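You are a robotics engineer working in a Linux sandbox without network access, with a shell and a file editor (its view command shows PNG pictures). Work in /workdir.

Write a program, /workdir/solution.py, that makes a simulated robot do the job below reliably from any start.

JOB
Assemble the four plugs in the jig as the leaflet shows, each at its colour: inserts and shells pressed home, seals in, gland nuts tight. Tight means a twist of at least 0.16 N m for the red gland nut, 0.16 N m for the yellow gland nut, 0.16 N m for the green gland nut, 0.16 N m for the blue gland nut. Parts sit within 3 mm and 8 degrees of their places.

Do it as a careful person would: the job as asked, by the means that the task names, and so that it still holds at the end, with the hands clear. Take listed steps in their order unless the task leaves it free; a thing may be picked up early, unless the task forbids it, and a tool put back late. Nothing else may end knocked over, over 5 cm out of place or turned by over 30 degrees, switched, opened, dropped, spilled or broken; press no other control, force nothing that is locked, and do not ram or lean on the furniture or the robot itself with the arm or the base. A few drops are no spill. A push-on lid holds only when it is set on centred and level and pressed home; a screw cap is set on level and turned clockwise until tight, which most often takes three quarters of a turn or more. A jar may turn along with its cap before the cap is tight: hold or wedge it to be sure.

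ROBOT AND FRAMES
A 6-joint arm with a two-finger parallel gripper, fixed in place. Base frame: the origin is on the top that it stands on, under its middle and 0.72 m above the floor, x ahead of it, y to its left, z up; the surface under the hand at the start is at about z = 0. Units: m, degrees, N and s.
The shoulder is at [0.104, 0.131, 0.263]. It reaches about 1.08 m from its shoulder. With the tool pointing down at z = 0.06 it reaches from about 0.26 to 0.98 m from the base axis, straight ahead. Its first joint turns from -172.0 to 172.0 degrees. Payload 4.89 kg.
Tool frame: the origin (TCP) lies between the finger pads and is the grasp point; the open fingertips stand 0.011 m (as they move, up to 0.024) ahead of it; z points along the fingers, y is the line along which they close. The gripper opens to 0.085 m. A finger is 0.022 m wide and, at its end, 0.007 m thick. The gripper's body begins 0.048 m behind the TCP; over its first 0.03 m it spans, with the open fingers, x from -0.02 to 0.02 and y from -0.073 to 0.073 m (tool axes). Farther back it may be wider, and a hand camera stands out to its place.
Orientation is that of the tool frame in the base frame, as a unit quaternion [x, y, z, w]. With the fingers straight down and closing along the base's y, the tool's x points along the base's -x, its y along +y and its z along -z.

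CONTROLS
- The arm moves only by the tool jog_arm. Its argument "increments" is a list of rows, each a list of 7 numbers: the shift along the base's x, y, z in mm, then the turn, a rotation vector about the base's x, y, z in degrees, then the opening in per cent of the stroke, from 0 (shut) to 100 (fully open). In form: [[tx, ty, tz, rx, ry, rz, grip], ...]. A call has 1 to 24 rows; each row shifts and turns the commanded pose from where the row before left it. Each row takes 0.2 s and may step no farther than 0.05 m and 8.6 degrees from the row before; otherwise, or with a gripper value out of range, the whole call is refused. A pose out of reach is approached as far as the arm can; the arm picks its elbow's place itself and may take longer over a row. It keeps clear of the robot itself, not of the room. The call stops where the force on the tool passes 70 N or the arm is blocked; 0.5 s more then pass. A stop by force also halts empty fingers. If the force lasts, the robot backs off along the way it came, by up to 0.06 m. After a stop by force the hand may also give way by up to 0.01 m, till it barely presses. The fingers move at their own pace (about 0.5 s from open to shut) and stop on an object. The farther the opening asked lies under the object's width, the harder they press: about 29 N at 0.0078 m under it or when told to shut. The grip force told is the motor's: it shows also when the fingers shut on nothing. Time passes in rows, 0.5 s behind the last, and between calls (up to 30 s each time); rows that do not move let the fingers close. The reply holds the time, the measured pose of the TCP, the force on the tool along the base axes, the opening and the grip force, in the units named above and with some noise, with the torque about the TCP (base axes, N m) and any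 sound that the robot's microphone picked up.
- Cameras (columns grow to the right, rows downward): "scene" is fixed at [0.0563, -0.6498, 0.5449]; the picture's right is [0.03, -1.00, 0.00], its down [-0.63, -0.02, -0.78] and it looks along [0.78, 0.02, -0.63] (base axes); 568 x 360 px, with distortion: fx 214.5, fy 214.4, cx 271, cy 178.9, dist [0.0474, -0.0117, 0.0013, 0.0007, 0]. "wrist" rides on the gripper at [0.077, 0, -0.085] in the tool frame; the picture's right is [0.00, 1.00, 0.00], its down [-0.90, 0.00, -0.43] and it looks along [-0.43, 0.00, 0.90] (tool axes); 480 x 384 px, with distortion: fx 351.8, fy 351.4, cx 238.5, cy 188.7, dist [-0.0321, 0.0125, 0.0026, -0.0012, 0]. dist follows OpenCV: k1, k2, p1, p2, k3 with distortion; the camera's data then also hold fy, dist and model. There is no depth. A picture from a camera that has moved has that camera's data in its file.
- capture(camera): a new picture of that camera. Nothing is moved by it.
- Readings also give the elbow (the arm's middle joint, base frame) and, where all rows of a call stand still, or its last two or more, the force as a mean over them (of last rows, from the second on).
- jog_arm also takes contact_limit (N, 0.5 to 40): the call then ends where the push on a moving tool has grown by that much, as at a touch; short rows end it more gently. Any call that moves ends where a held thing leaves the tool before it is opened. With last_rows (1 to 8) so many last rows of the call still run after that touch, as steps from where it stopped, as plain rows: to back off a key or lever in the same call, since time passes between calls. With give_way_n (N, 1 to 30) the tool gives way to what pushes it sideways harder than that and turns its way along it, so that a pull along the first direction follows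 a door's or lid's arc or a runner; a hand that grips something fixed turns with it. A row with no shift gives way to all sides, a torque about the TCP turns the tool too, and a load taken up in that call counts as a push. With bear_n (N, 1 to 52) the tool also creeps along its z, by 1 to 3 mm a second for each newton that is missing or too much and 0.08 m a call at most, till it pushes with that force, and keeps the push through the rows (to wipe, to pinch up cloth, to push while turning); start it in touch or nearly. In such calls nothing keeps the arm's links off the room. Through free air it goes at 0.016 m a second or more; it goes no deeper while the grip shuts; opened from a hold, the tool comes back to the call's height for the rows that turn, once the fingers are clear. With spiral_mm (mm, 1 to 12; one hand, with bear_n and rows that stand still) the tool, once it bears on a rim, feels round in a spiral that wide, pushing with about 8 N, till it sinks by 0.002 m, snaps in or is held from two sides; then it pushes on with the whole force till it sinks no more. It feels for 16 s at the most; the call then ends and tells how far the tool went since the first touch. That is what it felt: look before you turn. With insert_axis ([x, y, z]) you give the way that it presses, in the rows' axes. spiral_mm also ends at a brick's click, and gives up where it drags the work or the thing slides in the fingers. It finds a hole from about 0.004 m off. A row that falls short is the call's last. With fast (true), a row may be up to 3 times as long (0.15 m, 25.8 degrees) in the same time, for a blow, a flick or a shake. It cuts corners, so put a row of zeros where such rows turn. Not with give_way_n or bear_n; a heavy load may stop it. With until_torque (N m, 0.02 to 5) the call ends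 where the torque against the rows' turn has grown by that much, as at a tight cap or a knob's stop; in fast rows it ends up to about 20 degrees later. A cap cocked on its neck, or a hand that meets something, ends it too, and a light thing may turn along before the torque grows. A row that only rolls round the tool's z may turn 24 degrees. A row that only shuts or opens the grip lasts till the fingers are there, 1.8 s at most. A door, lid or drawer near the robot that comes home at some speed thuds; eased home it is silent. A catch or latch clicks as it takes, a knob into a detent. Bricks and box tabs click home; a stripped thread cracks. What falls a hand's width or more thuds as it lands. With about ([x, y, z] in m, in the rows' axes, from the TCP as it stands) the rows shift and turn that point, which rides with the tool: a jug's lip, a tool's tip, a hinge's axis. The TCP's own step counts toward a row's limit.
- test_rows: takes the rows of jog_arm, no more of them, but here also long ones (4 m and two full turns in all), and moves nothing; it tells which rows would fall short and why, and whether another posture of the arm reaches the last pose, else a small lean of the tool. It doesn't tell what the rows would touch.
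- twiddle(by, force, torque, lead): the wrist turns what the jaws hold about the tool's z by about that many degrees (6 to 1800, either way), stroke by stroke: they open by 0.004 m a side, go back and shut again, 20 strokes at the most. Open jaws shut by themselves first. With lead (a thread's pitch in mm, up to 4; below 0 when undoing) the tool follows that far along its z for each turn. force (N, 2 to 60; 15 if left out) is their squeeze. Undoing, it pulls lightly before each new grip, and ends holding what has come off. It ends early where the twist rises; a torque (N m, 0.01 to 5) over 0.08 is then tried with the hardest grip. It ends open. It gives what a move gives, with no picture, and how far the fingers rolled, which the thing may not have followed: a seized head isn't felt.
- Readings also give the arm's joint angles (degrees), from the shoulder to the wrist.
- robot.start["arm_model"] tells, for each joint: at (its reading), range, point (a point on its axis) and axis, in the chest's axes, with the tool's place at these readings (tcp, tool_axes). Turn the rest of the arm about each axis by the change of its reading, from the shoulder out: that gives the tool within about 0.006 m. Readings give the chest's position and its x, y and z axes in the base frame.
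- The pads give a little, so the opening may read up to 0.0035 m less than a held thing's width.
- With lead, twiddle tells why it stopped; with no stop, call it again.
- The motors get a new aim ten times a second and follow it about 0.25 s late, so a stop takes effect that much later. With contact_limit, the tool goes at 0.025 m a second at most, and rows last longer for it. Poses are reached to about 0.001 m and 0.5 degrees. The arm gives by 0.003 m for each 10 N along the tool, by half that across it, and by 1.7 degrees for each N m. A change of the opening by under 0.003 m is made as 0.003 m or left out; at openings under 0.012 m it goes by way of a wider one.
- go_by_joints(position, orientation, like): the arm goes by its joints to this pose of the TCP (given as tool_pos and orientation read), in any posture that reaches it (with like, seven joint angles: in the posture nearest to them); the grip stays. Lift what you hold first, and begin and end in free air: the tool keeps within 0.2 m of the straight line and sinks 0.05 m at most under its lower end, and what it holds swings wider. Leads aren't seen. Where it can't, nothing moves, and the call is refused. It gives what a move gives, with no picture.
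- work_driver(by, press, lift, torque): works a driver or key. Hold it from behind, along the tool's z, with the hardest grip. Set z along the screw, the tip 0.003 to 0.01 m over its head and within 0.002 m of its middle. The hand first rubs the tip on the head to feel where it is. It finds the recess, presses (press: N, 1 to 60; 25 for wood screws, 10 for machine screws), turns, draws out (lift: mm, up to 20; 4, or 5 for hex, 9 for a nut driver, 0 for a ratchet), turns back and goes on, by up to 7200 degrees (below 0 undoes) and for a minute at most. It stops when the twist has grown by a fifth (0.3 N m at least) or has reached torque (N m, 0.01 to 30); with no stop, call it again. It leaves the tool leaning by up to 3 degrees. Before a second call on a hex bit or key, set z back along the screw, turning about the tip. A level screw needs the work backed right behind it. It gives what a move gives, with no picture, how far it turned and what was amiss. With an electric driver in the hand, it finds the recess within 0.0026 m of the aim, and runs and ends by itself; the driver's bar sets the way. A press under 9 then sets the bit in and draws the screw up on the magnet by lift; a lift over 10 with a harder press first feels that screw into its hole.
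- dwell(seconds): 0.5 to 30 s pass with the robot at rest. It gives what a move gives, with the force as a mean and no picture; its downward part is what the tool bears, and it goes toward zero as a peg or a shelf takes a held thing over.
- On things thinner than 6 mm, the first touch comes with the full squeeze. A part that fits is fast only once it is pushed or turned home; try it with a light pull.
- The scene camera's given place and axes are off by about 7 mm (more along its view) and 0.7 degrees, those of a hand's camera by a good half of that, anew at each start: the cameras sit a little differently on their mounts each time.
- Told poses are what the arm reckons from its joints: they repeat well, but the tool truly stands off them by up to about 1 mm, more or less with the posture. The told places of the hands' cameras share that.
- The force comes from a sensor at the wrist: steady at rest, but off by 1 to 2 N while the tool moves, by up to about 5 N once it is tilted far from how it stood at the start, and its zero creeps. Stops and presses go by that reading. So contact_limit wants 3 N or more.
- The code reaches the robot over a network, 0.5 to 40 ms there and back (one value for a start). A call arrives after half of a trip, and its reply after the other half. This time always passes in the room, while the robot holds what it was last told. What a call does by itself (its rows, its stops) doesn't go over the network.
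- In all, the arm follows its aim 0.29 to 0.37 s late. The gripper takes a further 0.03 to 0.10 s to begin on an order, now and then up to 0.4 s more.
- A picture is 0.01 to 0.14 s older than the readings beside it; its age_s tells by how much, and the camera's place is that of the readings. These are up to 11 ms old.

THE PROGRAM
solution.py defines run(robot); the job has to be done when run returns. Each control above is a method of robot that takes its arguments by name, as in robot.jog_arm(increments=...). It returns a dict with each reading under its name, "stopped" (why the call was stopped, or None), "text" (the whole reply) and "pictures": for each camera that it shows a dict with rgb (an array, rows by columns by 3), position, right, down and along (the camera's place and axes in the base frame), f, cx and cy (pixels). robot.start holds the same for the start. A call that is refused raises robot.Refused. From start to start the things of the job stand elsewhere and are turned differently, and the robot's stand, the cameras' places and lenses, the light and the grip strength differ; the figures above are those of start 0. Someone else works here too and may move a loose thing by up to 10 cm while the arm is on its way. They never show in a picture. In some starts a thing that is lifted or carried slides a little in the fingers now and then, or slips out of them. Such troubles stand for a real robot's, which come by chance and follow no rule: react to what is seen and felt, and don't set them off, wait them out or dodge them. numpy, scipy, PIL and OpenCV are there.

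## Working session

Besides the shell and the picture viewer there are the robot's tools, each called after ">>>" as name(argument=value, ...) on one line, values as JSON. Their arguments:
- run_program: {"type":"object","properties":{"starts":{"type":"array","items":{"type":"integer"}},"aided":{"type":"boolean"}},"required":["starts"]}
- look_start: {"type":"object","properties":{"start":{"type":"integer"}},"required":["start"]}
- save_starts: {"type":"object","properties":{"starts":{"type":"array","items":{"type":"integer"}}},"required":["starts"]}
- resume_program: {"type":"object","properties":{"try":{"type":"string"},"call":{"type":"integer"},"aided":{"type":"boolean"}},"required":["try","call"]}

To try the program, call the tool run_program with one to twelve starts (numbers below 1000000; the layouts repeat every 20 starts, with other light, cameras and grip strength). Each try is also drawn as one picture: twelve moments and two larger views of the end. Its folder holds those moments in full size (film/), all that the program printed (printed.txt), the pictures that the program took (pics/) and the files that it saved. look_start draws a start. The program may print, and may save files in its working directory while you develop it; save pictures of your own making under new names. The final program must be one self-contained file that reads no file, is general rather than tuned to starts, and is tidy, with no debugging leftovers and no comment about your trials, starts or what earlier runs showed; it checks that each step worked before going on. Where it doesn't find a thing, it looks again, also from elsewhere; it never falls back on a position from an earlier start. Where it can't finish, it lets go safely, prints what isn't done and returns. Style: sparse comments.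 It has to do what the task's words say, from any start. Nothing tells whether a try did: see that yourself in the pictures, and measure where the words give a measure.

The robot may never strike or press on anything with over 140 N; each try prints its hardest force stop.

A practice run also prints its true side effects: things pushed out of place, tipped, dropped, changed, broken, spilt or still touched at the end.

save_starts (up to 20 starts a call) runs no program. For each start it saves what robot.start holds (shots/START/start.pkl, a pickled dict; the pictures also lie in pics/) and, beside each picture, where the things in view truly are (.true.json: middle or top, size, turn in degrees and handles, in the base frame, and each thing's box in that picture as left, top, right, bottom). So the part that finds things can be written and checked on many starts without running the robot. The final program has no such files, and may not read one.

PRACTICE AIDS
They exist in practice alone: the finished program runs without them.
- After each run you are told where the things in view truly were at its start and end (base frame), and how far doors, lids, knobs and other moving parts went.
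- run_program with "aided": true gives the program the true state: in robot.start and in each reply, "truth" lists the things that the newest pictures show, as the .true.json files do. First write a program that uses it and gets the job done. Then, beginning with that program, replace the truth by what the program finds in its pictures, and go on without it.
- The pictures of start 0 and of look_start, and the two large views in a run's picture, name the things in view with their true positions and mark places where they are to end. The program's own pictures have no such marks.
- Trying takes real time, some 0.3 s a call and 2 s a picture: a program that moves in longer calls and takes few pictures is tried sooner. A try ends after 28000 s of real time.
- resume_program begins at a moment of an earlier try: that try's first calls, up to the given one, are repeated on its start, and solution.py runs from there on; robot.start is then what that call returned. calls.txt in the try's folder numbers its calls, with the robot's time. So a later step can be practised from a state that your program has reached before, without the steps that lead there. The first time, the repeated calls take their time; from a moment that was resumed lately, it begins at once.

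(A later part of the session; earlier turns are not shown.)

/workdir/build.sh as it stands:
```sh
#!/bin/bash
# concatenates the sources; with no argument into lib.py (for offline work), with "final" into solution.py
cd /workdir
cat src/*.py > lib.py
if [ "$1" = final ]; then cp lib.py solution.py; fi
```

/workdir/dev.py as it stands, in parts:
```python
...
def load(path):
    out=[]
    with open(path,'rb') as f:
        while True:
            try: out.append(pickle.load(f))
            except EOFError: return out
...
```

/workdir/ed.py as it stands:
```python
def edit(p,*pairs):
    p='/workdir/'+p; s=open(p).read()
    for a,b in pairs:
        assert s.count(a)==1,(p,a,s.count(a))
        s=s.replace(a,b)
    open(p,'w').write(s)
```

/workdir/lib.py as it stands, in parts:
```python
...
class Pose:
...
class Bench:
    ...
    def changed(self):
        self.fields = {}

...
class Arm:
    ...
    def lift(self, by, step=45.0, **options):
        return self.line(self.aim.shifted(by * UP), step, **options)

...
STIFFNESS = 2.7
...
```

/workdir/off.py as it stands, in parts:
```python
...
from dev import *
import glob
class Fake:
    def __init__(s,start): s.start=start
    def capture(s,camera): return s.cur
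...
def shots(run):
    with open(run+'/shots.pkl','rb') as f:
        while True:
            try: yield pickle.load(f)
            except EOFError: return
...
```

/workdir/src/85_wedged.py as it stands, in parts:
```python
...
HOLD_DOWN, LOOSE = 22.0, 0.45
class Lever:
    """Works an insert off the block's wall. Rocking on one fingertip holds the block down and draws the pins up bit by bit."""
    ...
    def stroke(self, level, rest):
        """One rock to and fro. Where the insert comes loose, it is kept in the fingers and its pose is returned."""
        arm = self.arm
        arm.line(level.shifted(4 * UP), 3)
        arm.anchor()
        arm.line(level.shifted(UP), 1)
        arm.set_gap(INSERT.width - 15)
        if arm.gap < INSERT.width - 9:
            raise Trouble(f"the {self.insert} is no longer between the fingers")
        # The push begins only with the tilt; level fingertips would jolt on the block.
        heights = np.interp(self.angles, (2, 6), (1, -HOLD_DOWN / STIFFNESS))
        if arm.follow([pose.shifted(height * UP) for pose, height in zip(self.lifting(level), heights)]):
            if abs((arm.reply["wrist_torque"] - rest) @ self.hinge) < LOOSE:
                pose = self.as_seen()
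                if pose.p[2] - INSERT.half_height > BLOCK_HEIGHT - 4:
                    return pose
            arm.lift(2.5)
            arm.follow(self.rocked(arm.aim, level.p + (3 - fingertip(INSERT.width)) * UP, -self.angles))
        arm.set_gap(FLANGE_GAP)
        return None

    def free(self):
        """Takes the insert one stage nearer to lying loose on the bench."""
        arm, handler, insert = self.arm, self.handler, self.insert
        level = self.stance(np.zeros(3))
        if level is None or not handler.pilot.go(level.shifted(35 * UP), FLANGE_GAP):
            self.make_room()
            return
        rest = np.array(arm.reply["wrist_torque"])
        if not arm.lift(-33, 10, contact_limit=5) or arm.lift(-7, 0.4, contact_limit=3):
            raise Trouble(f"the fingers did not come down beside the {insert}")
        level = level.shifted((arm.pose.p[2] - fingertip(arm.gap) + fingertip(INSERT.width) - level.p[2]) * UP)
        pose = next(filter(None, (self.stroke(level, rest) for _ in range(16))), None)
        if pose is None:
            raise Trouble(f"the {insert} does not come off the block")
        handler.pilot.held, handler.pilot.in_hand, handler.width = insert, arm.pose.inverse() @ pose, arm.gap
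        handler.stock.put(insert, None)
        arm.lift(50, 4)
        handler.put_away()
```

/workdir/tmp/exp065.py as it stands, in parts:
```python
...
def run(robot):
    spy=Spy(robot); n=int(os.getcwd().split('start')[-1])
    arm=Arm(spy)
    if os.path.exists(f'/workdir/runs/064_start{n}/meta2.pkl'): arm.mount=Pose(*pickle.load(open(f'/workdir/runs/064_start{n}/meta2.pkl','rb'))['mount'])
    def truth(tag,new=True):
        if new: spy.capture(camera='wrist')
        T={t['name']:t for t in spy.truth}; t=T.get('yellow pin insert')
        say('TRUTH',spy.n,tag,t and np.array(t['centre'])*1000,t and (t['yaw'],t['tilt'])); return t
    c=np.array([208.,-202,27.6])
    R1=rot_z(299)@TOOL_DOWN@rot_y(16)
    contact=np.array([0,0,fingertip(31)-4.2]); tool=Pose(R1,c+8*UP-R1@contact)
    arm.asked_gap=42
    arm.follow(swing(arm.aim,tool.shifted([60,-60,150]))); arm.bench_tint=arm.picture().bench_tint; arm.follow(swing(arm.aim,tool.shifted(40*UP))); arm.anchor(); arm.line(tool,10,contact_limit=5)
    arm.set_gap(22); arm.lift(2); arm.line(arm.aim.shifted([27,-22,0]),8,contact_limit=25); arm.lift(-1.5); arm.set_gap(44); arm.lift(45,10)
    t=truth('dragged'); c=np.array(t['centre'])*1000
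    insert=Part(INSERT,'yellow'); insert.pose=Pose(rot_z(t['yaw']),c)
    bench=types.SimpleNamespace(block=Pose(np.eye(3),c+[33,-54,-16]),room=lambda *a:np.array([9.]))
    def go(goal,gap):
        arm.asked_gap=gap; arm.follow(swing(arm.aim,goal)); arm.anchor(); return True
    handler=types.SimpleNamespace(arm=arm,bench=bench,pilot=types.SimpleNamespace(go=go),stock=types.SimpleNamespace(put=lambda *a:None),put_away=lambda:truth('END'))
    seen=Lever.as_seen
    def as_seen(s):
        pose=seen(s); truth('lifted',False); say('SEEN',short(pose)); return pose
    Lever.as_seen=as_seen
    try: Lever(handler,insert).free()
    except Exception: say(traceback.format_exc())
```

>>> run_program(starts=[12,92,112,132,152,172], aided=true)

```text
start 12: the program ran to its end; ended at 807 s after 540 calls; force stops 4, the hardest at 70 N; side effects: none; picture: runs/066_start12/film.png
truly, at the start (base frame, m): cord seal middle [0.311, -0.774, 0.009], turned -173.0 degrees; cord seal middle [0.385, -0.721, 0.009], turned -152.0 degrees; cord seal middle [0.422, -0.782, 0.009], turned -56.0 degrees; cord seal middle [0.292, -0.982, 0.009], turned 34.0 degrees; red pin insert middle [0.274, -0.223, 0.027], turned -89.0 degrees; red plug shell middle [0.16, -0.811, 0.022], turned -54.0 degrees; red gland nut middle [0.318, -0.357, 0.011], turned -61.0 degrees; yellow pin insert middle [0.208, -0.202, 0.028], turned 94.0 degrees; yellow plug shell middle [0.254, -0.93, 0.022], turned -116.0 degrees; yellow gland nut middle [0.405, -0.425, 0.011], turned -88.0 degrees; green pin insert middle [0.274, -0.289, 0.027], turned -89.0 degrees; green plug shell middle [0.163, -0.714, 0.022], turned -36.0 degrees; green gland nut middle [0.416, -0.338,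 0.011], turned -100.0 degrees; blue pin insert middle [0.229, -0.37, 0.022], turned 47.0 degrees; blue plug shell middle [0.335, -0.825, 0.022], turned -85.0 degrees; blue gland nut middle [0.508, -0.293, 0.011], turned 88.0 degrees
truly, at the end (base frame, m): cord seal middle [0.311, -0.774, 0.009], turned -173.0 degrees; cord seal middle [0.385, -0.721, 0.009], turned -152.0 degrees; cord seal middle [0.422, -0.782, 0.009], turned -56.0 degrees; cord seal middle [0.292, -0.982, 0.009], turned 34.0 degrees; red pin insert middle [0.26, -0.459, 0.029], turned -89.0 degrees; red plug shell middle [0.16, -0.811, 0.022], turned -54.0 degrees; yellow pin insert middle [0.139, -0.536, 0.018], turned 60.0 degrees; yellow plug shell middle [0.254, -0.93, 0.022], turned -116.0 degrees; green pin insert middle [0.26, -0.607, 0.029], turned -90.0 degrees; green plug shell middle [0.163, -0.714, 0.022], turned -36.0 degrees; blue pin insert middle [0.26, -0.681, 0.029], turned 90.0 degrees; blue plug shell middle [0.335, -0.825, 0.022], turned -85.0 degrees; slotted block middle [0.28, -0.349, 0.012], turned -88.0 degrees; plug leaflet middle [0.557, -0.553, 0.133], turned -92.0 degrees
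Trouble: the yellow insert is wedged in the block, so the others go first.
Trouble: the yellow insert is wedged in the block, so the others go first.
Trouble: the yellow insert does not come off the block.
Trouble: the arm was stopped on its way: stopped in row 7: the held thing left the tool; the commanded pose is now the measured one.
Trouble: could not bring the yellow insert to its plug.
Trouble: could not bring the yellow insert to its plug.
red plug: not done: shell, seal, gland nut
yellow plug: not done: insert, shell, seal, gland nut
green plug: not done: shell, seal, gland nut
blue plug: not done: shell, seal, gland nut
real 952 calls 540

start 92: the program ran to its end; ended at 392 s after 284 calls; force stops 0; side effects: none; picture: runs/066_start92/film.png
truly, at the start (base frame, m): cord seal middle [0.311, -0.774, 0.009], turned -173.0 degrees; cord seal middle [0.385, -0.721, 0.009], turned -152.0 degrees; cord seal middle [0.422, -0.782, 0.009], turned -56.0 degrees; cord seal middle [0.292, -0.982, 0.009], turned 34.0 degrees; red pin insert middle [0.274, -0.223, 0.027], turned -89.0 degrees; red plug shell middle [0.16, -0.811, 0.022], turned -54.0 degrees; red gland nut middle [0.318, -0.357, 0.011], turned -61.0 degrees; yellow pin insert middle [0.208, -0.202, 0.028], turned 94.0 degrees; yellow plug shell middle [0.254, -0.93, 0.022], turned -116.0 degrees; yellow gland nut middle [0.405, -0.425, 0.011], turned -88.0 degrees; green pin insert middle [0.274, -0.289, 0.027], turned -89.0 degrees; green plug shell middle [0.163, -0.714, 0.022], turned -36.0 degrees; green gland nut middle [0.416, -0.338, 0.011], turned -100.0 degrees; blue pin insert middle [0.229, -0.37, 0.022], turned 47.0 degrees; blue plug shell middle [0.335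, -0.825, 0.022], turned -85.0 degrees; blue gland nut middle [0.508, -0.293, 0.011], turned 88.0 degrees
truly, at the end (base frame, m): cord seal middle [0.311, -0.774, 0.009], turned -173.0 degrees; cord seal middle [0.385, -0.721, 0.009], turned -152.0 degrees; cord seal middle [0.422, -0.782, 0.009], turned -56.0 degrees; cord seal middle [0.292, -0.982, 0.009], turned 34.0 degrees; red pin insert middle [0.26, -0.459, 0.029], turned -90.0 degrees; red plug shell middle [0.16, -0.811, 0.022], turned -54.0 degrees; red gland nut middle [0.318, -0.358, 0.011], turned -61.0 degrees; yellow pin insert middle [0.26, -0.533, 0.029], turned 90.0 degrees; yellow plug shell middle [0.254, -0.93, 0.022], turned -116.0 degrees; yellow gland nut middle [0.405, -0.425, 0.011], turned -88.0 degrees; green pin insert middle [0.26, -0.607, 0.029], turned -91.0 degrees; green plug shell middle [0.163, -0.714, 0.022], turned -36.0 degrees; green gland nut middle [0.416, -0.338, 0.011], turned -100.0 degrees; blue pin insert middle [0.26, -0.681, 0.029], turned 90.0 degrees; blue plug shell middle [0.335, -0.825, 0.022], turned -85.0 degrees; blue gland nut middle [0.508, -0.293, 0.011], turned 88.0 degrees
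Trouble: the yellow insert is wedged in the block, so the others go first.
Trouble: the yellow insert is wedged in the block, so the others go first.
red plug: not done: shell, seal, gland nut
yellow plug: not done: shell, seal, gland nut
green plug: not done: shell, seal, gland nut
blue plug: not done: shell, seal, gland nut
real 504 calls 284

start 112: the program ran to its end; ended at 373 s after 277 calls; force stops 0; side effects: none; picture: runs/066_start112/film.png
truly, at the start (base frame, m): cord seal middle [0.311, -0.774, 0.009], turned -173.0 degrees; cord seal middle [0.385, -0.721, 0.009], turned -152.0 degrees; cord seal middle [0.422, -0.782, 0.009], turned -56.0 degrees; cord seal middle [0.292, -0.982, 0.009], turned 34.0 degrees; red pin insert middle [0.274, -0.223, 0.027], turned -89.0 degrees; red plug shell middle [0.16, -0.811, 0.022], turned -54.0 degrees; red gland nut middle [0.318, -0.357, 0.011], turned -61.0 degrees; yellow pin insert middle [0.208, -0.202, 0.028], turned 94.0 degrees; yellow plug shell middle [0.254, -0.93, 0.022], turned -116.0 degrees; yellow gland nut middle [0.405, -0.425, 0.011], turned -88.0 degrees; green pin insert middle [0.274, -0.289, 0.027], turned -89.0 degrees; green plug shell middle [0.163, -0.714, 0.022], turned -36.0 degrees; green gland nut middle [0.416, -0.338, 0.011], turned -100.0 degrees; blue pin insert middle [0.229, -0.37, 0.022], turned 47.0 degrees; blue plug shell middle [0.335, -0.825, 0.022], turned -85.0 degrees; blue gland nut middle [0.508, -0.293, 0.011], turned 88.0 degrees
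truly, at the end (base frame, m): cord seal middle [0.311, -0.774, 0.009], turned -173.0 degrees; cord seal middle [0.385, -0.721, 0.009], turned -152.0 degrees; cord seal middle [0.422, -0.782, 0.009], turned -56.0 degrees; cord seal middle [0.292, -0.982, 0.009], turned 34.0 degrees; red pin insert middle [0.26, -0.459, 0.029], turned -90.0 degrees; red plug shell middle [0.16, -0.811, 0.022], turned -54.0 degrees; red gland nut middle [0.318, -0.357, 0.011], turned -61.0 degrees; yellow pin insert middle [0.26, -0.533, 0.029], turned 91.0 degrees; yellow plug shell middle [0.254, -0.93, 0.022], turned -116.0 degrees; yellow gland nut middle [0.405, -0.425, 0.011], turned -88.0 degrees; green pin insert middle [0.26, -0.607, 0.029], turned -90.0 degrees; green plug shell middle [0.163, -0.714, 0.022], turned -36.0 degrees; green gland nut middle [0.416, -0.338, 0.011], turned -100.0 degrees; blue pin insert middle [0.26, -0.681, 0.029], turned 89.0 degrees; blue plug shell middle [0.335, -0.825, 0.022], turned -85.0 degrees; slotted block middle [0.274, -0.283, 0.012], turned -87.0 degrees
Trouble: the yellow insert is wedged in the block, so the others go first.
Trouble: the yellow insert is wedged in the block, so the others go first.
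red plug: not done: shell, seal, gland nut
yellow plug: not done: shell, seal, gland nut
green plug: not done: shell, seal, gland nut
blue plug: not done: shell, seal, gland nut
real 481 calls 277

start 132: the program ran to its end; ended at 434 s after 330 calls; force stops 0; side effects: none; picture: runs/066_start132/film.png
truly, at the start (base frame, m): cord seal middle [0.311, -0.774, 0.009], turned -173.0 degrees; cord seal middle [0.385, -0.721, 0.009], turned -152.0 degrees; cord seal middle [0.422, -0.782, 0.009], turned -56.0 degrees; cord seal middle [0.292, -0.982, 0.009], turned 34.0 degrees; red pin insert middle [0.274, -0.223, 0.027], turned -89.0 degrees; red plug shell middle [0.16, -0.811, 0.022], turned -54.0 degrees; red gland nut middle [0.318, -0.357, 0.011], turned -61.0 degrees; yellow pin insert middle [0.208, -0.202, 0.028], turned 94.0 degrees; yellow plug shell middle [0.254, -0.93, 0.022], turned -116.0 degrees; yellow gland nut middle [0.405, -0.425, 0.011], turned -88.0 degrees; green pin insert middle [0.274, -0.289, 0.027], turned -89.0 degrees; green plug shell middle [0.163, -0.714, 0.022], turned -36.0 degrees; green gland nut middle [0.416, -0.338, 0.011], turned -100.0 degrees; blue pin insert middle [0.229, -0.37, 0.022], turned 47.0 degrees; blue plug shell middle [0.335, -0.825, 0.022], turned -85.0 degrees; blue gland nut middle [0.508, -0.293, 0.011], turned 88.0 degrees
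truly, at the end (base frame, m): cord seal middle [0.311, -0.774, 0.009], turned -173.0 degrees; cord seal middle [0.385, -0.721, 0.009], turned -152.0 degrees; cord seal middle [0.422, -0.782, 0.009], turned -56.0 degrees; cord seal middle [0.292, -0.982, 0.009], turned 34.0 degrees; red pin insert middle [0.26, -0.459, 0.029], turned -89.0 degrees; red plug shell middle [0.16, -0.811, 0.022], turned -54.0 degrees; red gland nut middle [0.318, -0.358, 0.011], turned -62.0 degrees; yellow pin insert middle [0.26, -0.533, 0.029], turned 90.0 degrees; yellow plug shell middle [0.254, -0.93, 0.022], turned -116.0 degrees; yellow gland nut middle [0.405, -0.425, 0.011], turned -88.0 degrees; green pin insert middle [0.26, -0.607, 0.029], turned -91.0 degrees; green plug shell middle [0.163, -0.714, 0.022], turned -36.0 degrees; green gland nut middle [0.416, -0.338, 0.011], turned -100.0 degrees; blue pin insert middle [0.26, -0.681, 0.029], turned 90.0 degrees; blue plug shell middle [0.335, -0.825, 0.022], turned -85.0 degrees; blue gland nut middle [0.508, -0.293, 0.011], turned 88.0 degrees
Trouble: the yellow insert is wedged in the block, so the others go first.
Trouble: the yellow insert is wedged in the block, so the others go first.
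red plug: not done: shell, seal, gland nut
yellow plug: not done: shell, seal, gland nut
green plug: not done: shell, seal, gland nut
blue plug: not done: shell, seal, gland nut
real 577 calls 330

start 152: the program ran to its end; ended at 392 s after 295 calls; force stops 0; side effects: none; picture: runs/066_start152/film.png
truly, at the start (base frame, m): cord seal middle [0.311, -0.774, 0.009], turned -173.0 degrees; cord seal middle [0.385, -0.721, 0.009], turned -152.0 degrees; cord seal middle [0.422, -0.783, 0.009], turned -56.0 degrees; cord seal middle [0.292, -0.982, 0.009], turned 34.0 degrees; red pin insert middle [0.273, -0.223, 0.027], turned -89.0 degrees; red plug shell middle [0.16, -0.811, 0.022], turned -54.0 degrees; red gland nut middle [0.318, -0.357, 0.011], turned -61.0 degrees; yellow pin insert middle [0.208, -0.203, 0.028], turned 94.0 degrees; yellow plug shell middle [0.253, -0.93, 0.022], turned -117.0 degrees; yellow gland nut middle [0.405, -0.425, 0.011], turned -88.0 degrees; green pin insert middle [0.274, -0.289, 0.027], turned -89.0 degrees; green plug shell middle [0.163, -0.714, 0.022], turned -36.0 degrees; green gland nut middle [0.416, -0.338, 0.011], turned -100.0 degrees; blue pin insert middle [0.229, -0.37, 0.022], turned 47.0 degrees; blue plug shell middle [0.335, -0.826, 0.022], turned -85.0 degrees; blue gland nut middle [0.508, -0.293, 0.011], turned 88.0 degrees
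truly, at the end (base frame, m): cord seal middle [0.311, -0.774, 0.009], turned -173.0 degrees; cord seal middle [0.422, -0.783, 0.009], turned -56.0 degrees; cord seal middle [0.292, -0.982, 0.009], turned 34.0 degrees; red pin insert middle [0.26, -0.459, 0.029], turned -90.0 degrees; red plug shell middle [0.16, -0.811, 0.022], turned -54.0 degrees; red gland nut middle [0.318, -0.358, 0.011], turned -61.0 degrees; yellow pin insert middle [0.26, -0.533, 0.029], turned 91.0 degrees; yellow plug shell middle [0.253, -0.93, 0.022], turned -117.0 degrees; yellow gland nut middle [0.405, -0.425, 0.011], turned -88.0 degrees; green pin insert middle [0.26, -0.607, 0.029], turned -91.0 degrees; green plug shell middle [0.163, -0.714, 0.022], turned -36.0 degrees; blue pin insert middle [0.26, -0.681, 0.029], turned 90.0 degrees; blue plug shell middle [0.335, -0.826, 0.022], turned -85.0 degrees; slotted block middle [0.275, -0.28, 0.012], turned -86.0 degrees; plug leaflet middle [0.557, -0.554, 0.133], turned -92.0 degrees
Trouble: the yellow insert is wedged in the block, so the others go first.
Trouble: the yellow insert is wedged in the block, so the others go first.
red plug: not done: shell, seal, gland nut
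yellow plug: not done: shell, seal, gland nut
green plug: not done: shell, seal, gland nut
blue plug: not done: shell, seal, gland nut
real 508 calls 295

start 172: the program ran to its end; ended at 399 s after 307 calls; force stops 1, the hardest at 70 N; side effects: none; picture: runs/066_start172/film.png
truly, at the start (base frame, m): cord seal middle [0.311, -0.774, 0.009], turned -173.0 degrees; cord seal middle [0.385, -0.721, 0.009], turned -152.0 degrees; cord seal middle [0.422, -0.782, 0.009], turned -56.0 degrees; cord seal middle [0.292, -0.982, 0.009], turned 34.0 degrees; red pin insert middle [0.274, -0.223, 0.027], turned -89.0 degrees; red plug shell middle [0.16, -0.811, 0.022], turned -54.0 degrees; red gland nut middle [0.318, -0.357, 0.011], turned -61.0 degrees; yellow pin insert middle [0.208, -0.202, 0.028], turned 94.0 degrees; yellow plug shell middle [0.254, -0.93, 0.022], turned -116.0 degrees; yellow gland nut middle [0.405, -0.425, 0.011], turned -88.0 degrees; green pin insert middle [0.274, -0.289, 0.027], turned -89.0 degrees; green plug shell middle [0.163, -0.714, 0.022], turned -36.0 degrees; green gland nut middle [0.416, -0.338, 0.011], turned -100.0 degrees; blue pin insert middle [0.229, -0.37, 0.022], turned 47.0 degrees; blue plug shell middle [0.335, -0.825, 0.022], turned -85.0 degrees; blue gland nut middle [0.508, -0.293, 0.011], turned 88.0 degrees
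truly, at the end (base frame, m): cord seal middle [0.311, -0.774, 0.009], turned -173.0 degrees; cord seal middle [0.422, -0.782, 0.009], turned -56.0 degrees; cord seal middle [0.292, -0.982, 0.009], turned 34.0 degrees; red pin insert middle [0.26, -0.459, 0.029], turned -90.0 degrees; red plug shell middle [0.16, -0.811, 0.022], turned -54.0 degrees; red gland nut middle [0.318, -0.357, 0.011], turned -61.0 degrees; yellow pin insert middle [0.26, -0.533, 0.029], turned 90.0 degrees; yellow plug shell middle [0.254, -0.93, 0.022], turned -116.0 degrees; yellow gland nut middle [0.405, -0.425, 0.011], turned -88.0 degrees; green pin insert middle [0.26, -0.607, 0.029], turned -90.0 degrees; green plug shell middle [0.163, -0.714, 0.022], turned -36.0 degrees; blue pin insert middle [0.26, -0.681, 0.029], turned 90.0 degrees; blue plug shell middle [0.335, -0.825, 0.022], turned -85.0 degrees; slotted block middle [0.278, -0.279, 0.012], turned -84.0 degrees; plug leaflet middle [0.557, -0.553, 0.133], turned -92.0 degrees
Trouble: the yellow insert is wedged in the block, so the others go first.
Trouble: the yellow insert is wedged in the block, so the others go first.
red plug: not done: shell, seal, gland nut
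yellow plug: not done: shell, seal, gland nut
green plug: not done: shell, seal, gland nut
blue plug: not done: shell, seal, gland nut
real 552 calls 307
```

```bash
cd /workdir && cat > tmp/lv.sh <<'EOF'
for d in runs/$1_start*; do echo "=== $d"; awk '/>> make_room|>> stroke/{f=1} f{print} /<< move_on/&&g{exit} />> stroke/{g=1}' $d/log.txt | grep -E "TRUTH|SEEN|<< as_seen|Error|Trouble|!!|passed its limit|jog 11|changed by as much|>> put_away" | sed -e 's/stops so far: [0-9]*, the hardest at [0-9]* N//' -e 's/(the readings are.*//' -e 's/the force on the tool passed its limit at/FORCE/' -e 's/the force on the tool changed.*/contact/' -e 's/ j6 [-0-9.]*//' -e 's/array//g' -e 's/ block None//' | awk '/jog 11/&&!/FORCE/{if(k++%2)next} {print}' | cut -c1-130; done
EOF
bash tmp/lv.sh 066
```

```text
=== runs/066_start112
== TRUTH (([ 233., -228.,   28.]), 93.0, 0)
203 t=275 jog 18 {'contact_limit': 3} [ 233.5 -230.7   45.6] F [0.2, 0.1, 0.8] T [-0.04, 0.06, 0.01] gap 43.9 0.1 stopped in row 1
208 t=282 jog 11  [ 244.2 -231.3   52.7] F [-4.3, 0.6, 19.4] T [0.1, -1.21, -0.22] gap 35.1 38.9 
== TRUTH (([ 232., -229.,   32.]), 93.0, 5)
216 t=294 jog 11  [ 243.8 -229.5   52.8] F [-7.2, 2.4, 21.3] T [0.07, -0.86, -0.25] gap 36.9 38.3 
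== TRUTH (([ 235., -229.,   38.]), 93.0, 5)
225 t=307 jog 11  [ 243.8 -231.7   52.9] F [-5.1, -0.8, 20.4] T [0.04, -0.78, -0.09] gap 36.9 38.6 
== TRUTH (([ 234., -229.,   43.]), 94.0, 6)
233 t=319 jog 11  [ 244.5 -230.7   53.2] F [-1.2, -1.7, 20.8] T [0.06, -0.21, -0.14] gap 36.9 38.4 
== TRUTH (([ 243., -230.,   48.]), 93.0, 15)
<< as_seen <243.5 -227.8 50.6 tilt 15.5 x@92>
== TRUTH (([ 243., -230.,   48.]), 93.0, 15)
>> put_away call 237
241 t=330 jog 4 {'contact_limit': 4} [ 159.9 -532.3   29.4] F [-0.5, -0.6, 1.2] T [0.06, 0.0, -0.02] gap 36.9 39.4 stopped in row 
=== runs/066_start12
== TRUTH (([ 233., -228.,   28.]), 93.0, 0)
208 t=291 jog 18 {'contact_limit': 3} [ 233.9 -232.2   46. ] F [-0.2, 0.4, 0.8] T [-0.03, -0.05, 0.0] gap 44.8 0.3 stopped in row 
213 t=298 jog 11  [ 244.3 -231.5   53.6] F [-5.9, 2.3, 23.4] T [0.12, -1.04, 0.01] gap 35.6 30.6 
== TRUTH (([ 234., -228.,   27.]), 91.0, 0)
221 t=310 jog 11  [ 244.2 -231.4   53.4] F [-8.2, 4.2, 21.8] T [0.04, -1.09, -0.05] gap 35.6 30.3 
== TRUTH (([ 234., -228.,   28.]), 91.0, 0)
229 t=322 jog 11  [ 244.  -231.3   53.5] F [-8.0, 3.6, 22.3] T [0.17, -0.98, -0.08] gap 35.6 30.2 
== TRUTH (([ 235., -228.,   28.]), 90.0, 0)
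238 t=336 jog 11  [ 244.1 -231.3   53.2] F [-5.0, 4.8, 21.4] T [0.12, -1.08, -0.03] gap 35.6 30.8 
== TRUTH (([ 234., -228.,   27.]), 89.0, 0)
246 t=348 jog 11  [ 243.8 -232.6   53. ] F [-6.9, 0.6, 22.2] T [0.19, -0.97, -0.08] gap 35.6 31.2 
== TRUTH (([ 234., -228.,   28.]), 88.0, 0)
254 t=361 jog 11  [ 244.2 -231.6   53.4] F [-6.5, 1.2, 19.1] T [0.16, -1.08, -0.08] gap 35.1 31.0 
== TRUTH (([ 234., -228.,   28.]), 86.0, 0)
262 t=374 jog 11  [ 244.6 -232.8   53.3] F [-4.5, -1.2, 19.2] T [0.05, -1.06, -0.06] gap 35.1 30.7 
== TRUTH (([ 234., -228.,   28.]), 85.0, 1)
270 t=385 jog 11  [ 238.7 -231.7   50.2] F [-0.2, -0.5, 2.0] T [-0.02, -0.05, -0.03] gap 34.3 30.5  / stopped in row 7: FORCE 70 N
== TRUTH (([ 234., -228.,   28.]), 85.0, 2)
277 t=393 jog 11  [ 238.3 -231.8   50.3] F [0.2, -0.9, 1.5] T [0.1, -0.04, 0.02] gap 34.3 31.0  / stopped in row 7: FORCE 70 N 
== TRUTH (([ 233., -228.,   28.]), 85.0, 3)
284 t=402 jog 11  [ 243.6 -231.1   53.1] F [-8.4, 2.9, 22.5] T [0.05, -1.19, -0.03] gap 34.8 30.8 
== TRUTH (([ 233., -229.,   31.]), 85.0, 3)
292 t=414 jog 11  [ 244.4 -231.9   53.2] F [-5.8, 1.7, 19.4] T [0.01, -1.17, -0.06] gap 35.6 30.8 
== TRUTH (([ 234., -229.,   33.]), 85.0, 11)
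300 t=425 jog 11  [ 244.  -231.8   53.1] F [-8.5, 3.7, 22.6] T [0.1, -1.04, -0.07] gap 35.9 30.3 
== TRUTH (([ 235., -229.,   35.]), 85.0, 17)
308 t=435 jog 11  [ 235.6 -232.5   49.5] F [-0.3, -1.0, -0.1] T [0.17, -0.02, -0.01] gap 35.6 30.4  / stopped in row 5: FORCE 70 N
== TRUTH (([ 235., -229.,   35.]), 84.0, 14)
315 t=443 jog 11  [ 235.8 -232.4   49.4] F [0.4, 0.6, 0.6] T [-0.16, -0.01, 0.03] gap 35.6 30.7  / stopped in row 5: FORCE 70 N 
== TRUTH (([ 235., -231.,   36.]), 85.0, 13)
322 t=452 jog 11  [ 243.8 -231.5   53.3] F [-6.7, 1.0, 22.0] T [0.05, -0.95, -0.05] gap 35.9 30.6 
== TRUTH (([ 235., -231.,   38.]), 85.0, 18)
330 t=464 jog 11  [ 244.6 -232.    53.2] F [-5.2, 2.4, 18.9] T [-0.1, -0.93, -0.02] gap 35.9 30.7 
== TRUTH (([ 235., -231.,   40.]), 85.0, 21)
!! move_on the yellow insert does not come off the block
!! install the yellow insert does not come off the block
PRINT Trouble: the yellow insert does not come off the block.
!! carry the arm was stopped on its way: stopped in row 7: the held thing left the tool; the commanded pose is now the measured on
!! move_on the arm was stopped on its way: stopped in row 7: the held thing left the tool; the commanded pose is now the measured 
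!! install the arm was stopped on its way: stopped in row 7: the held thing left the tool; the commanded pose is now the measured 
PRINT Trouble: the arm was stopped on its way: stopped in row 7: the held thing left the tool; the commanded pose is now the measu
=== runs/066_start132
== TRUTH (([ 234., -228.,   28.]), 93.0, 0)
240 t=320 jog 18 {'contact_limit': 3} [ 234. -231.   46.] F [-0.3, 0.0, 0.3] T [0.0, -0.04, 0.0] gap 44.0 0.0 stopped in row 9: co
245 t=327 jog 11  [ 246.2 -230.4   52.8] F [-5.8, 2.9, 18.5] T [-0.01, -1.28, -0.04] gap 35.2 36.9 
== TRUTH (([ 233., -229.,   32.]), 93.0, 5)
253 t=338 jog 11  [ 245.9 -231.    52.8] F [-5.7, 1.0, 19.3] T [0.0, -0.93, -0.34] gap 36.9 36.4 
== TRUTH (([ 235., -229.,   38.]), 93.0, 6)
262 t=350 jog 11  [ 246.  -230.7   53.5] F [-3.0, 2.0, 22.9] T [0.11, -0.16, -0.08] gap 36.9 37.3 
== TRUTH (([ 242., -230.,   44.]), 93.0, 16)
<< as_seen <243.2 -227.9 46.1 tilt 15.9 x@91>
== TRUTH (([ 242., -230.,   44.]), 93.0, 16)
>> put_away call 266
269 t=360 jog 4 {'contact_limit': 4} [ 163.8 -512.3   30.8] F [-0.2, -0.5, 1.2] T [0.01, -0.02, -0.04] gap 36.9 36.6 stopped in ro
=== runs/066_start152
== TRUTH (([ 233., -228.,   28.]), 93.0, 0)
215 t=288 jog 18 {'contact_limit': 3} [ 234.1 -232.    45.7] F [0.8, 0.2, 0.4] T [-0.01, 0.1, 0.0] gap 44.7 0.0 stopped in row 12:
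220 t=295 jog 11  [ 244.6 -233.3   53. ] F [-3.5, -1.2, 18.6] T [-0.03, -1.19, -0.03] gap 35.1 35.1 
== TRUTH (([ 232., -229.,   32.]), 93.0, 5)
228 t=307 jog 11  [ 245.  -232.7   53. ] F [-2.0, 2.0, 19.0] T [-0.01, -0.92, -0.07] gap 36.9 35.2 
== TRUTH (([ 234., -229.,   36.]), 93.0, 11)
236 t=318 jog 11  [ 244.3 -231.2   53. ] F [-4.6, 4.1, 20.4] T [0.04, -0.77, -0.08] gap 36.3 34.8 
== TRUTH (([ 235., -228.,   39.]), 94.0, 17)
245 t=331 jog 11  [ 244.9 -233.    53.4] F [-1.2, -1.3, 20.9] T [0.1, -0.16, -0.1] gap 36.0 34.9 
== TRUTH (([ 241., -229.,   45.]), 94.0, 4)
<< as_seen <241.2 -230.2 43.7 tilt 4.4 x@94>
== TRUTH (([ 241., -229.,   45.]), 94.0, 4)
>> put_away call 249
252 t=341 jog 4 {'contact_limit': 4} [ 163.7 -513.6   29.8] F [1.5, -0.4, 2.5] T [0.03, 0.03, 0.0] gap 36.0 34.8 stopped in row 4:
=== runs/066_start172
== TRUTH (([ 233., -228.,   28.]), 94.0, 0)
220 t=280 jog 11  [ 233.3 -231.2   82.8] F [-0.7, 0.7, 0.2] T [-0.1, -0.11, 0.01] gap 44.0 0.2 
222 t=285 jog 18 {'contact_limit': 3} [ 233.3 -231.1   46.1] F [0.2, 0.1, 0.7] T [-0.06, 0.03, 0.02] gap 44.0 0.1 stopped in row 1
229 t=296 jog 11  [ 235.1 -232.    54. ] F [-0.5, -0.7, -1.1] T [-0.1, 0.05, 0.02] gap 34.7 26.1 
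== TRUTH (([ 234., -228.,   31.]), 93.0, 6)
237 t=308 jog 11  [ 234.9 -232.3   53. ] F [-2.5, 8.8, 31.9] T [0.17, 0.1, -0.07] gap 36.1 25.8 
== TRUTH (([ 234., -229.,   34.]), 93.0, 15)
243 t=314 jog 11  [ 235.4 -231.    48.9] F [-0.5, 1.0, 0.6] T [-0.06, 0.03, -0.01] gap 36.4 25.9  / stopped in row 4: FORCE 70 N 
== TRUTH (([ 234., -229.,   34.]), 94.0, 13)
252 t=326 jog 11  [ 234.8 -231.7   52.6] F [0.9, -3.3, 4.1] T [-0.06, -0.05, 0.01] gap 36.4 25.4 
== TRUTH (([ 235., -230.,   37.]), 95.0, 19)
260 t=338 jog 11  [ 235.  -231.6   52.9] F [-3.9, 6.3, 18.5] T [0.15, -0.11, 0.03] gap 35.6 25.1 
== TRUTH (([ 235., -230.,   42.]), 96.0, 19)
== TRUTH (([ 241., -230.,   46.]), 96.0, 5)
<< as_seen <241.3 -228.6 47.6 tilt 5.6 x@95>
== TRUTH (([ 241., -230.,   46.]), 96.0, 5)
>> put_away call 270
273 t=355 jog 4 {'contact_limit': 4} [ 163.5 -533.4   29.8] F [0.1, 1.2, 0.7] T [-0.16, 0.05, 0.07] gap 36.1 26.2  / stopped in ro
=== runs/066_start92
== TRUTH (([ 233., -228.,   28.]), 93.0, 0)
207 t=289 jog 18 {'contact_limit': 3} [ 234.2 -230.8   46.1] F [0.2, -0.2, 0.2] T [0.02, 0.02, 0.01] gap 44.8 0.1 stopped in row 1
212 t=296 jog 11  [ 245.2 -231.4   52.9] F [-3.4, 1.2, 18.5] T [-0.02, -1.2, -0.21] gap 34.9 36.3 
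== TRUTH (([ 233., -228.,   32.]), 93.0, 5)
220 t=308 jog 11  [ 244.7 -230.2   53.4] F [-5.6, 1.9, 19.4] T [-0.01, -0.93, -0.28] gap 36.8 37.4 
== TRUTH (([ 235., -227.,   37.]), 93.0, 8)
228 t=320 jog 11  [ 245.4 -230.    53.5] F [-1.9, 1.1, 18.1] T [0.03, -0.77, -0.3] gap 36.5 36.5 
== TRUTH (([ 235., -226.,   40.]), 93.0, 13)
237 t=334 jog 11  [ 245.5 -231.8   53.6] F [-1.3, -2.0, 21.5] T [0.03, -0.25, -0.18] gap 35.8 36.5 
== TRUTH (([ 242., -228.,   45.]), 94.0, 6)
<< as_seen <242.0 -229.0 44.7 tilt 6.5 x@93>
== TRUTH (([ 242., -228.,   45.]), 94.0, 6)
>> put_away call 241
244 t=343 jog 4 {'contact_limit': 4} [ 163.8 -512.9   30. ] F [-0.6, -0.6, 1.2] T [0.08, -0.09, -0.03] gap 35.8 37.1 stopped in ro
```

```bash
cd /workdir && for s in 12 172 152; do echo "== $s"; awk '/>> stroke/{c++} c>=1&&c<=2{print}' runs/066_start$s/log.txt | grep -v capture | sed -e 's/stops so far: [0-9]*, the hardest at [0-9]* N//' | cut -c1-150; done; grep -c . runs/066_start12/log.txt; python - <<'EOF'
import sys,re; sys.path.insert(0,'/workdir')
from dev import load
import numpy as np,cv2
ims=[]
for n in (12,152):
    log=open(f'/workdir/runs/066_start{n}/log.txt').read()
    ids=[int(x) for x in re.findall(r'\n(\d+) capture stroke',log)][:3]
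    ims.append(np.concatenate([s['pictures']['wrist']['rgb'][90:,60:420] for s in load(f'/workdir/runs/066_start{n}/shots.pkl') if s['n'] in ids][:3],1))
cv2.imwrite('/workdir/tmp/seen.png',np.concatenate(ims,0)[:,:,::-1])
EOF
```

```text
== 12
>> stroke <233.3 -232.0 47.1 tilt 180.0 x@94> . call 208
209 t=292 jog 2  [ 233.6 -231.9   50.8] F [0.0, 0.1, -0.3] T [0.0, -0.01, 0.0] gap 44.8 0.1 j6 5.5 
210 t=293 go_ 0  [ 233.6 -231.9   50.8] F [-0.1, 0.0, -0.2] T [0.01, -0.02, 0.0] gap 44.8 0.0 j6 5.5 
211 t=294 jog 3  [ 233.7 -231.8   48.6] F [0.4, -0.1, 0.2] T [0.01, 0.04, 0.0] gap 44.3 0.1 j6 5.5 
212 t=295 jog 2  [ 233.5 -231.8   48.1] F [-0.9, 4.5, 15.6] T [0.13, 0.01, -0.03] gap 36.7 31.2 j6 5.4 
213 t=298 jog 11  [ 244.3 -231.5   53.6] F [-5.9, 2.3, 23.4] T [0.12, -1.04, 0.01] gap 35.6 30.6 j6 25.2 
214 t=299 jog 1  [ 244.4 -231.5   53.7] F [-1.6, 1.6, 14.6] T [0.08, -0.84, 0.04] gap 35.6 30.7 j6 25.4 
215 t=302 jog 11  [ 234.9 -231.9   52.3] F [0.4, 3.9, 22.9] T [0.19, 0.07, 0.01] gap 30.8 24.2 j6 5.8 
216 t=303 jog 2  [ 234.8 -231.7   52.2] F [0.3, 0.2, -0.2] T [-0.02, 0.03, 0.0] gap 43.5 0.0 j6 5.7 
== TRUTH (array([ 234., -228.,   27.]), 91.0, 0) block None
>> stroke <233.3 -232.0 47.1 tilt 180.0 x@94> . call 217
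218 t=304 jog 1  [ 233.7 -232.1   51.1] F [0.0, -0.3, 0.2] T [0.06, -0.01, -0.01] gap 43.5 0.0 j6 5.5 
219 t=306 jog 3  [ 233.9 -232.4   47.8] F [0.1, 0.1, -0.2] T [0.0, 0.0, 0.01] gap 43.5 0.2 j6 5.5 
220 t=307 jog 2  [ 233.9 -232.2   48. ] F [0.3, -1.4, -0.1] T [0.1, 0.05, -0.02] gap 36.7 30.4 j6 5.5 
221 t=310 jog 11  [ 244.2 -231.4   53.4] F [-8.2, 4.2, 21.8] T [0.04, -1.09, -0.05] gap 35.6 30.3 j6 25.3 
222 t=311 jog 1  [ 244.2 -231.4   53.5] F [-5.8, 0.6, 14.3] T [0.03, -0.98, -0.04] gap 35.6 31.0 j6 25.4 
223 t=314 jog 11  [ 234.9 -233.    53.1] F [1.2, -0.2, 0.5] T [-0.01, 0.18, -0.02] gap 30.8 25.2 j6 5.7 
224 t=316 jog 2  [ 234.6 -232.6   52.3] F [-0.1, 0.2, 0.2] T [-0.03, -0.03, -0.01] gap 44.8 0.1 j6 5.6 
== TRUTH (array([ 234., -228.,   28.]), 91.0, 0) block None
== 172
>> stroke <233.4 -231.3 47.0 tilt 180.0 x@94> . call 222
223 t=286 jog 2  [ 233.1 -230.8   50.8] F [-0.1, 0.8, 0.3] T [-0.13, -0.01, -0.02] gap 44.0 0.0 j6 5.2 
224 t=287 go_ 0  [ 233.2 -231.6   50.8] F [-0.6, 0.7, -0.1] T [-0.11, -0.09, -0.01] gap 44.0 0.0 j6 5.2 
225 t=288 jog 3  [ 233.5 -231.6   47.8] F [-0.9, 0.9, -0.2] T [-0.14, -0.12, 0.0] gap 44.0 0.1 j6 5.2 
226 t=290 jog 2  [ 233.4 -231.4   48. ] F [-0.5, -0.2, 0.3] T [-0.08, -0.1, -0.02] gap 36.7 25.6 j6 4.7 
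227 t=292 jog 11  [ 243.9 -231.    53.2] F [-7.0, 1.2, 20.8] T [0.05, -1.05, -0.01] gap 35.3 26.1 j6 25.0 
228 t=293 jog 1  [ 244.  -231.    53.2] F [-5.4, 0.3, 13.8] T [0.04, -0.91, 0.02] gap 35.3 25.6 j6 25.2 
229 t=296 jog 11  [ 235.1 -232.    54. ] F [-0.5, -0.7, -1.1] T [-0.1, 0.05, 0.02] gap 34.7 26.1 j6 5.3 
230 t=297 jog 2  [ 234.9 -230.9   52. ] F [-0.7, 0.0, -0.2] T [-0.02, -0.09, 0.0] gap 44.5 0.1 j6 5.2 
== TRUTH (array([ 234., -228.,   31.]), 93.0, 6) block None
>> stroke <233.4 -231.3 47.0 tilt 180.0 x@94> . call 231
232 t=298 jog 1  [ 233.1 -231.4   51. ] F [-0.1, 0.5, 0.1] T [-0.07, -0.02, -0.01] gap 44.5 0.1 j6 4.8 
233 t=300 jog 3  [ 233.3 -231.5   48. ] F [-0.6, 0.6, 0.6] T [-0.11, -0.09, 0.0] gap 44.5 0.1 j6 4.8 
234 t=301 jog 2  [ 233.3 -231.5   48.1] F [0.3, -0.5, 4.6] T [-0.15, 0.01, -0.02] gap 36.7 25.4 j6 4.8 
235 t=304 jog 11  [ 244.2 -231.    53.1] F [-4.0, 2.1, 19.4] T [-0.11, -0.94, 0.0] gap 36.1 25.6 j6 24.6 
236 t=304 jog 1  [ 244.4 -230.9   53.2] F [-4.6, 0.5, 11.3] T [-0.12, -0.82, 0.06] gap 36.1 25.8 j6 25.0 
237 t=308 jog 11  [ 234.9 -232.3   53. ] F [-2.5, 8.8, 31.9] T [0.17, 0.1, -0.07] gap 36.1 25.8 j6 5.5 
238 t=310 jog 2  [ 234.9 -232.    52.8] F [-0.4, 0.5, -0.4] T [-0.09, -0.07, 0.0] gap 44.5 0.0 j6 5.5 
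== TRUTH (array([ 234., -229.,   34.]), 93.0, 15) block None
== 152
>> stroke <233.4 -232.1 46.7 tilt 180.0 x@93> . call 215
216 t=289 jog 2  [ 233.4 -231.6   50.6] F [0.8, 0.2, 0.2] T [-0.01, 0.1, 0.0] gap 44.7 0.0 j6 6.3 
217 t=290 go_ 0  [ 233.4 -231.6   50.5] F [0.8, 0.1, 0.3] T [0.0, 0.11, 0.0] gap 44.7 0.1 j6 6.3 
218 t=291 jog 3  [ 233.3 -231.9   48.3] F [1.1, 0.0, 0.6] T [0.0, 0.17, 0.0] gap 44.4 0.1 j6 6.3 
219 t=292 jog 2  [ 233.3 -231.8   47.8] F [0.5, 1.6, 0.0] T [-0.19, 0.12, -0.02] gap 36.9 35.0 j6 6.3 
220 t=295 jog 11  [ 244.6 -233.3   53. ] F [-3.5, -1.2, 18.6] T [-0.03, -1.19, -0.03] gap 35.1 35.1 j6 25.6 
221 t=296 jog 1  [ 244.7 -233.3   53.1] F [-3.9, -1.9, 13.9] T [-0.07, -1.01, -0.01] gap 35.1 34.4 j6 25.8 
222 t=299 jog 11  [ 234.2 -233.2   54.2] F [-2.5, -2.1, 11.1] T [0.03, 0.29, -0.03] gap 34.8 34.8 j6 6.9 
223 t=301 jog 2  [ 234.2 -233.1   54.1] F [0.9, 0.2, 0.5] T [0.0, 0.12, 0.01] gap 44.1 0.1 j6 6.9 
== TRUTH (array([ 232., -229.,   32.]), 93.0, 5) block None
>> stroke <233.4 -232.1 46.7 tilt 180.0 x@93> . call 224
225 t=301 jog 1  [ 234.1 -232.1   51.1] F [0.9, -0.1, 0.1] T [0.04, 0.12, 0.01] gap 44.1 0.0 j6 6.3 
226 t=303 jog 3  [ 233.4 -232.2   47.8] F [0.8, 0.2, 0.3] T [0.0, 0.12, -0.01] gap 44.1 0.1 j6 6.2 
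227 t=304 jog 2  [ 233.2 -232.1   48.6] F [1.1, -0.6, 1.1] T [0.16, 0.2, 0.01] gap 36.9 35.4 j6 6.2 
228 t=307 jog 11  [ 245.  -232.7   53. ] F [-2.0, 2.0, 19.0] T [-0.01, -0.92, -0.07] gap 36.9 35.2 j6 26.3 
229 t=308 jog 1  [ 245.  -232.7   53.1] F [1.2, 0.3, 14.1] T [0.02, -0.83, -0.08] gap 36.9 34.0 j6 26.4 
230 t=310 jog 11  [ 234.6 -231.8   54. ] F [0.1, -1.7, 9.4] T [-0.04, 0.27, 0.0] gap 36.9 35.1 j6 6.6 
231 t=312 jog 2  [ 234.7 -231.4   54.1] F [1.6, 0.3, 0.3] T [-0.03, 0.22, -0.01] gap 44.1 0.0 j6 6.6 
== TRUTH (array([ 234., -229.,   36.]), 93.0, 11) block None
678
```

View /workdir/tmp/seen.png

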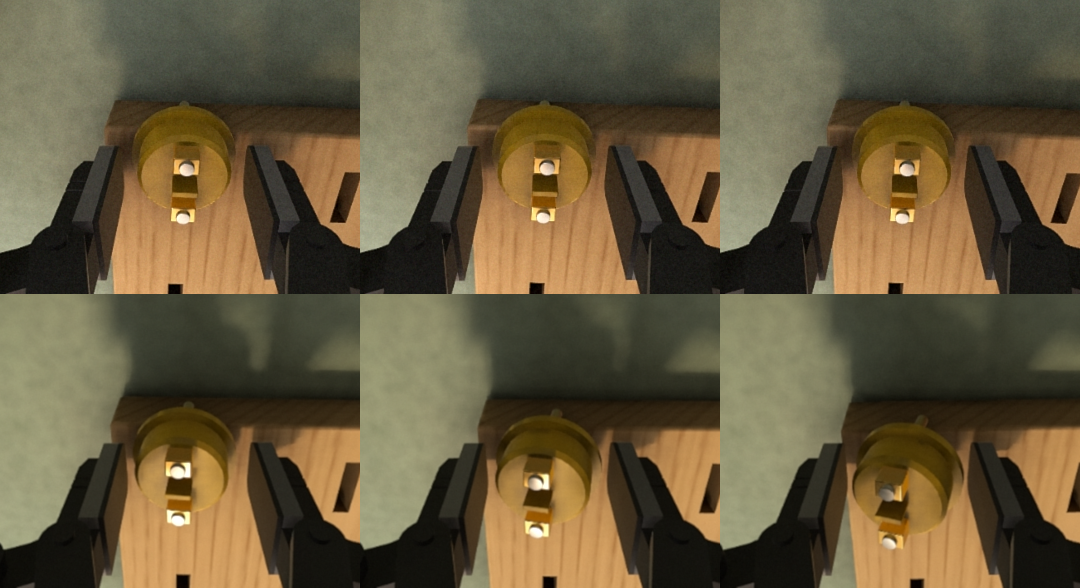

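```bash
cd /workdir && python - <<'EOF'
from ed import edit
edit('src/85_wedged.py',('''            arm.lift(2.5)
''','''            arm.lift((HOLD_DOWN - 8) / STIFFNESS)
'''),('for _ in range(16))','for _ in range(40))'))
edit('tmp/exp065.py',('''    if os.path.exists(f'/workdir/runs/064_start{n}/meta2.pkl'): arm.mount=Pose(*pickle.load(open(f'/workdir/runs/064_start{n}/meta2.pkl','rb'))['mount'])
''','''    import glob
    for f in glob.glob(f'/workdir/runs/0[56]*_start{n}/meta2.pkl')[-1:]: arm.mount=Pose(*pickle.load(open(f,'rb'))['mount'])
'''),('[27,-22,0]','[25,-25,0]'),('''    Lever.as_seen=as_seen
''','''    Lever.as_seen=as_seen
    stroke=Lever.stroke
    def st(s,*a):
        r=stroke(s,*a); truth('stroke'); return r
    Lever.stroke=st
'''))
EOF
./build.sh && cp tmp/exp065.py solution.py; cat > tmp/lw.sh <<'EOF'
for d in runs/$1_start*; do echo "=== $d: $(grep -c 'passed its limit' $d/log.txt) stops; grip $(grep 'jog 11' $d/log.txt | tail -1 | sed 's/.*gap [0-9.]* \([0-9.]*\).*/\1/')"; grep -E "TRUTH.*(stroke|END)|SEEN|Trouble:|Error" $d/log.txt | sed -e 's/TRUTH [0-9]* stroke \[ *\([-0-9]*\)\. *\([-0-9]*\)\. *\([0-9]*\)\.\] (\([-0-9]*\).0, \([0-9]*\))/z\3 t\5 y\4;/' | tr '\n' ' '; echo; done
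EOF
```

```text
(no output)
```

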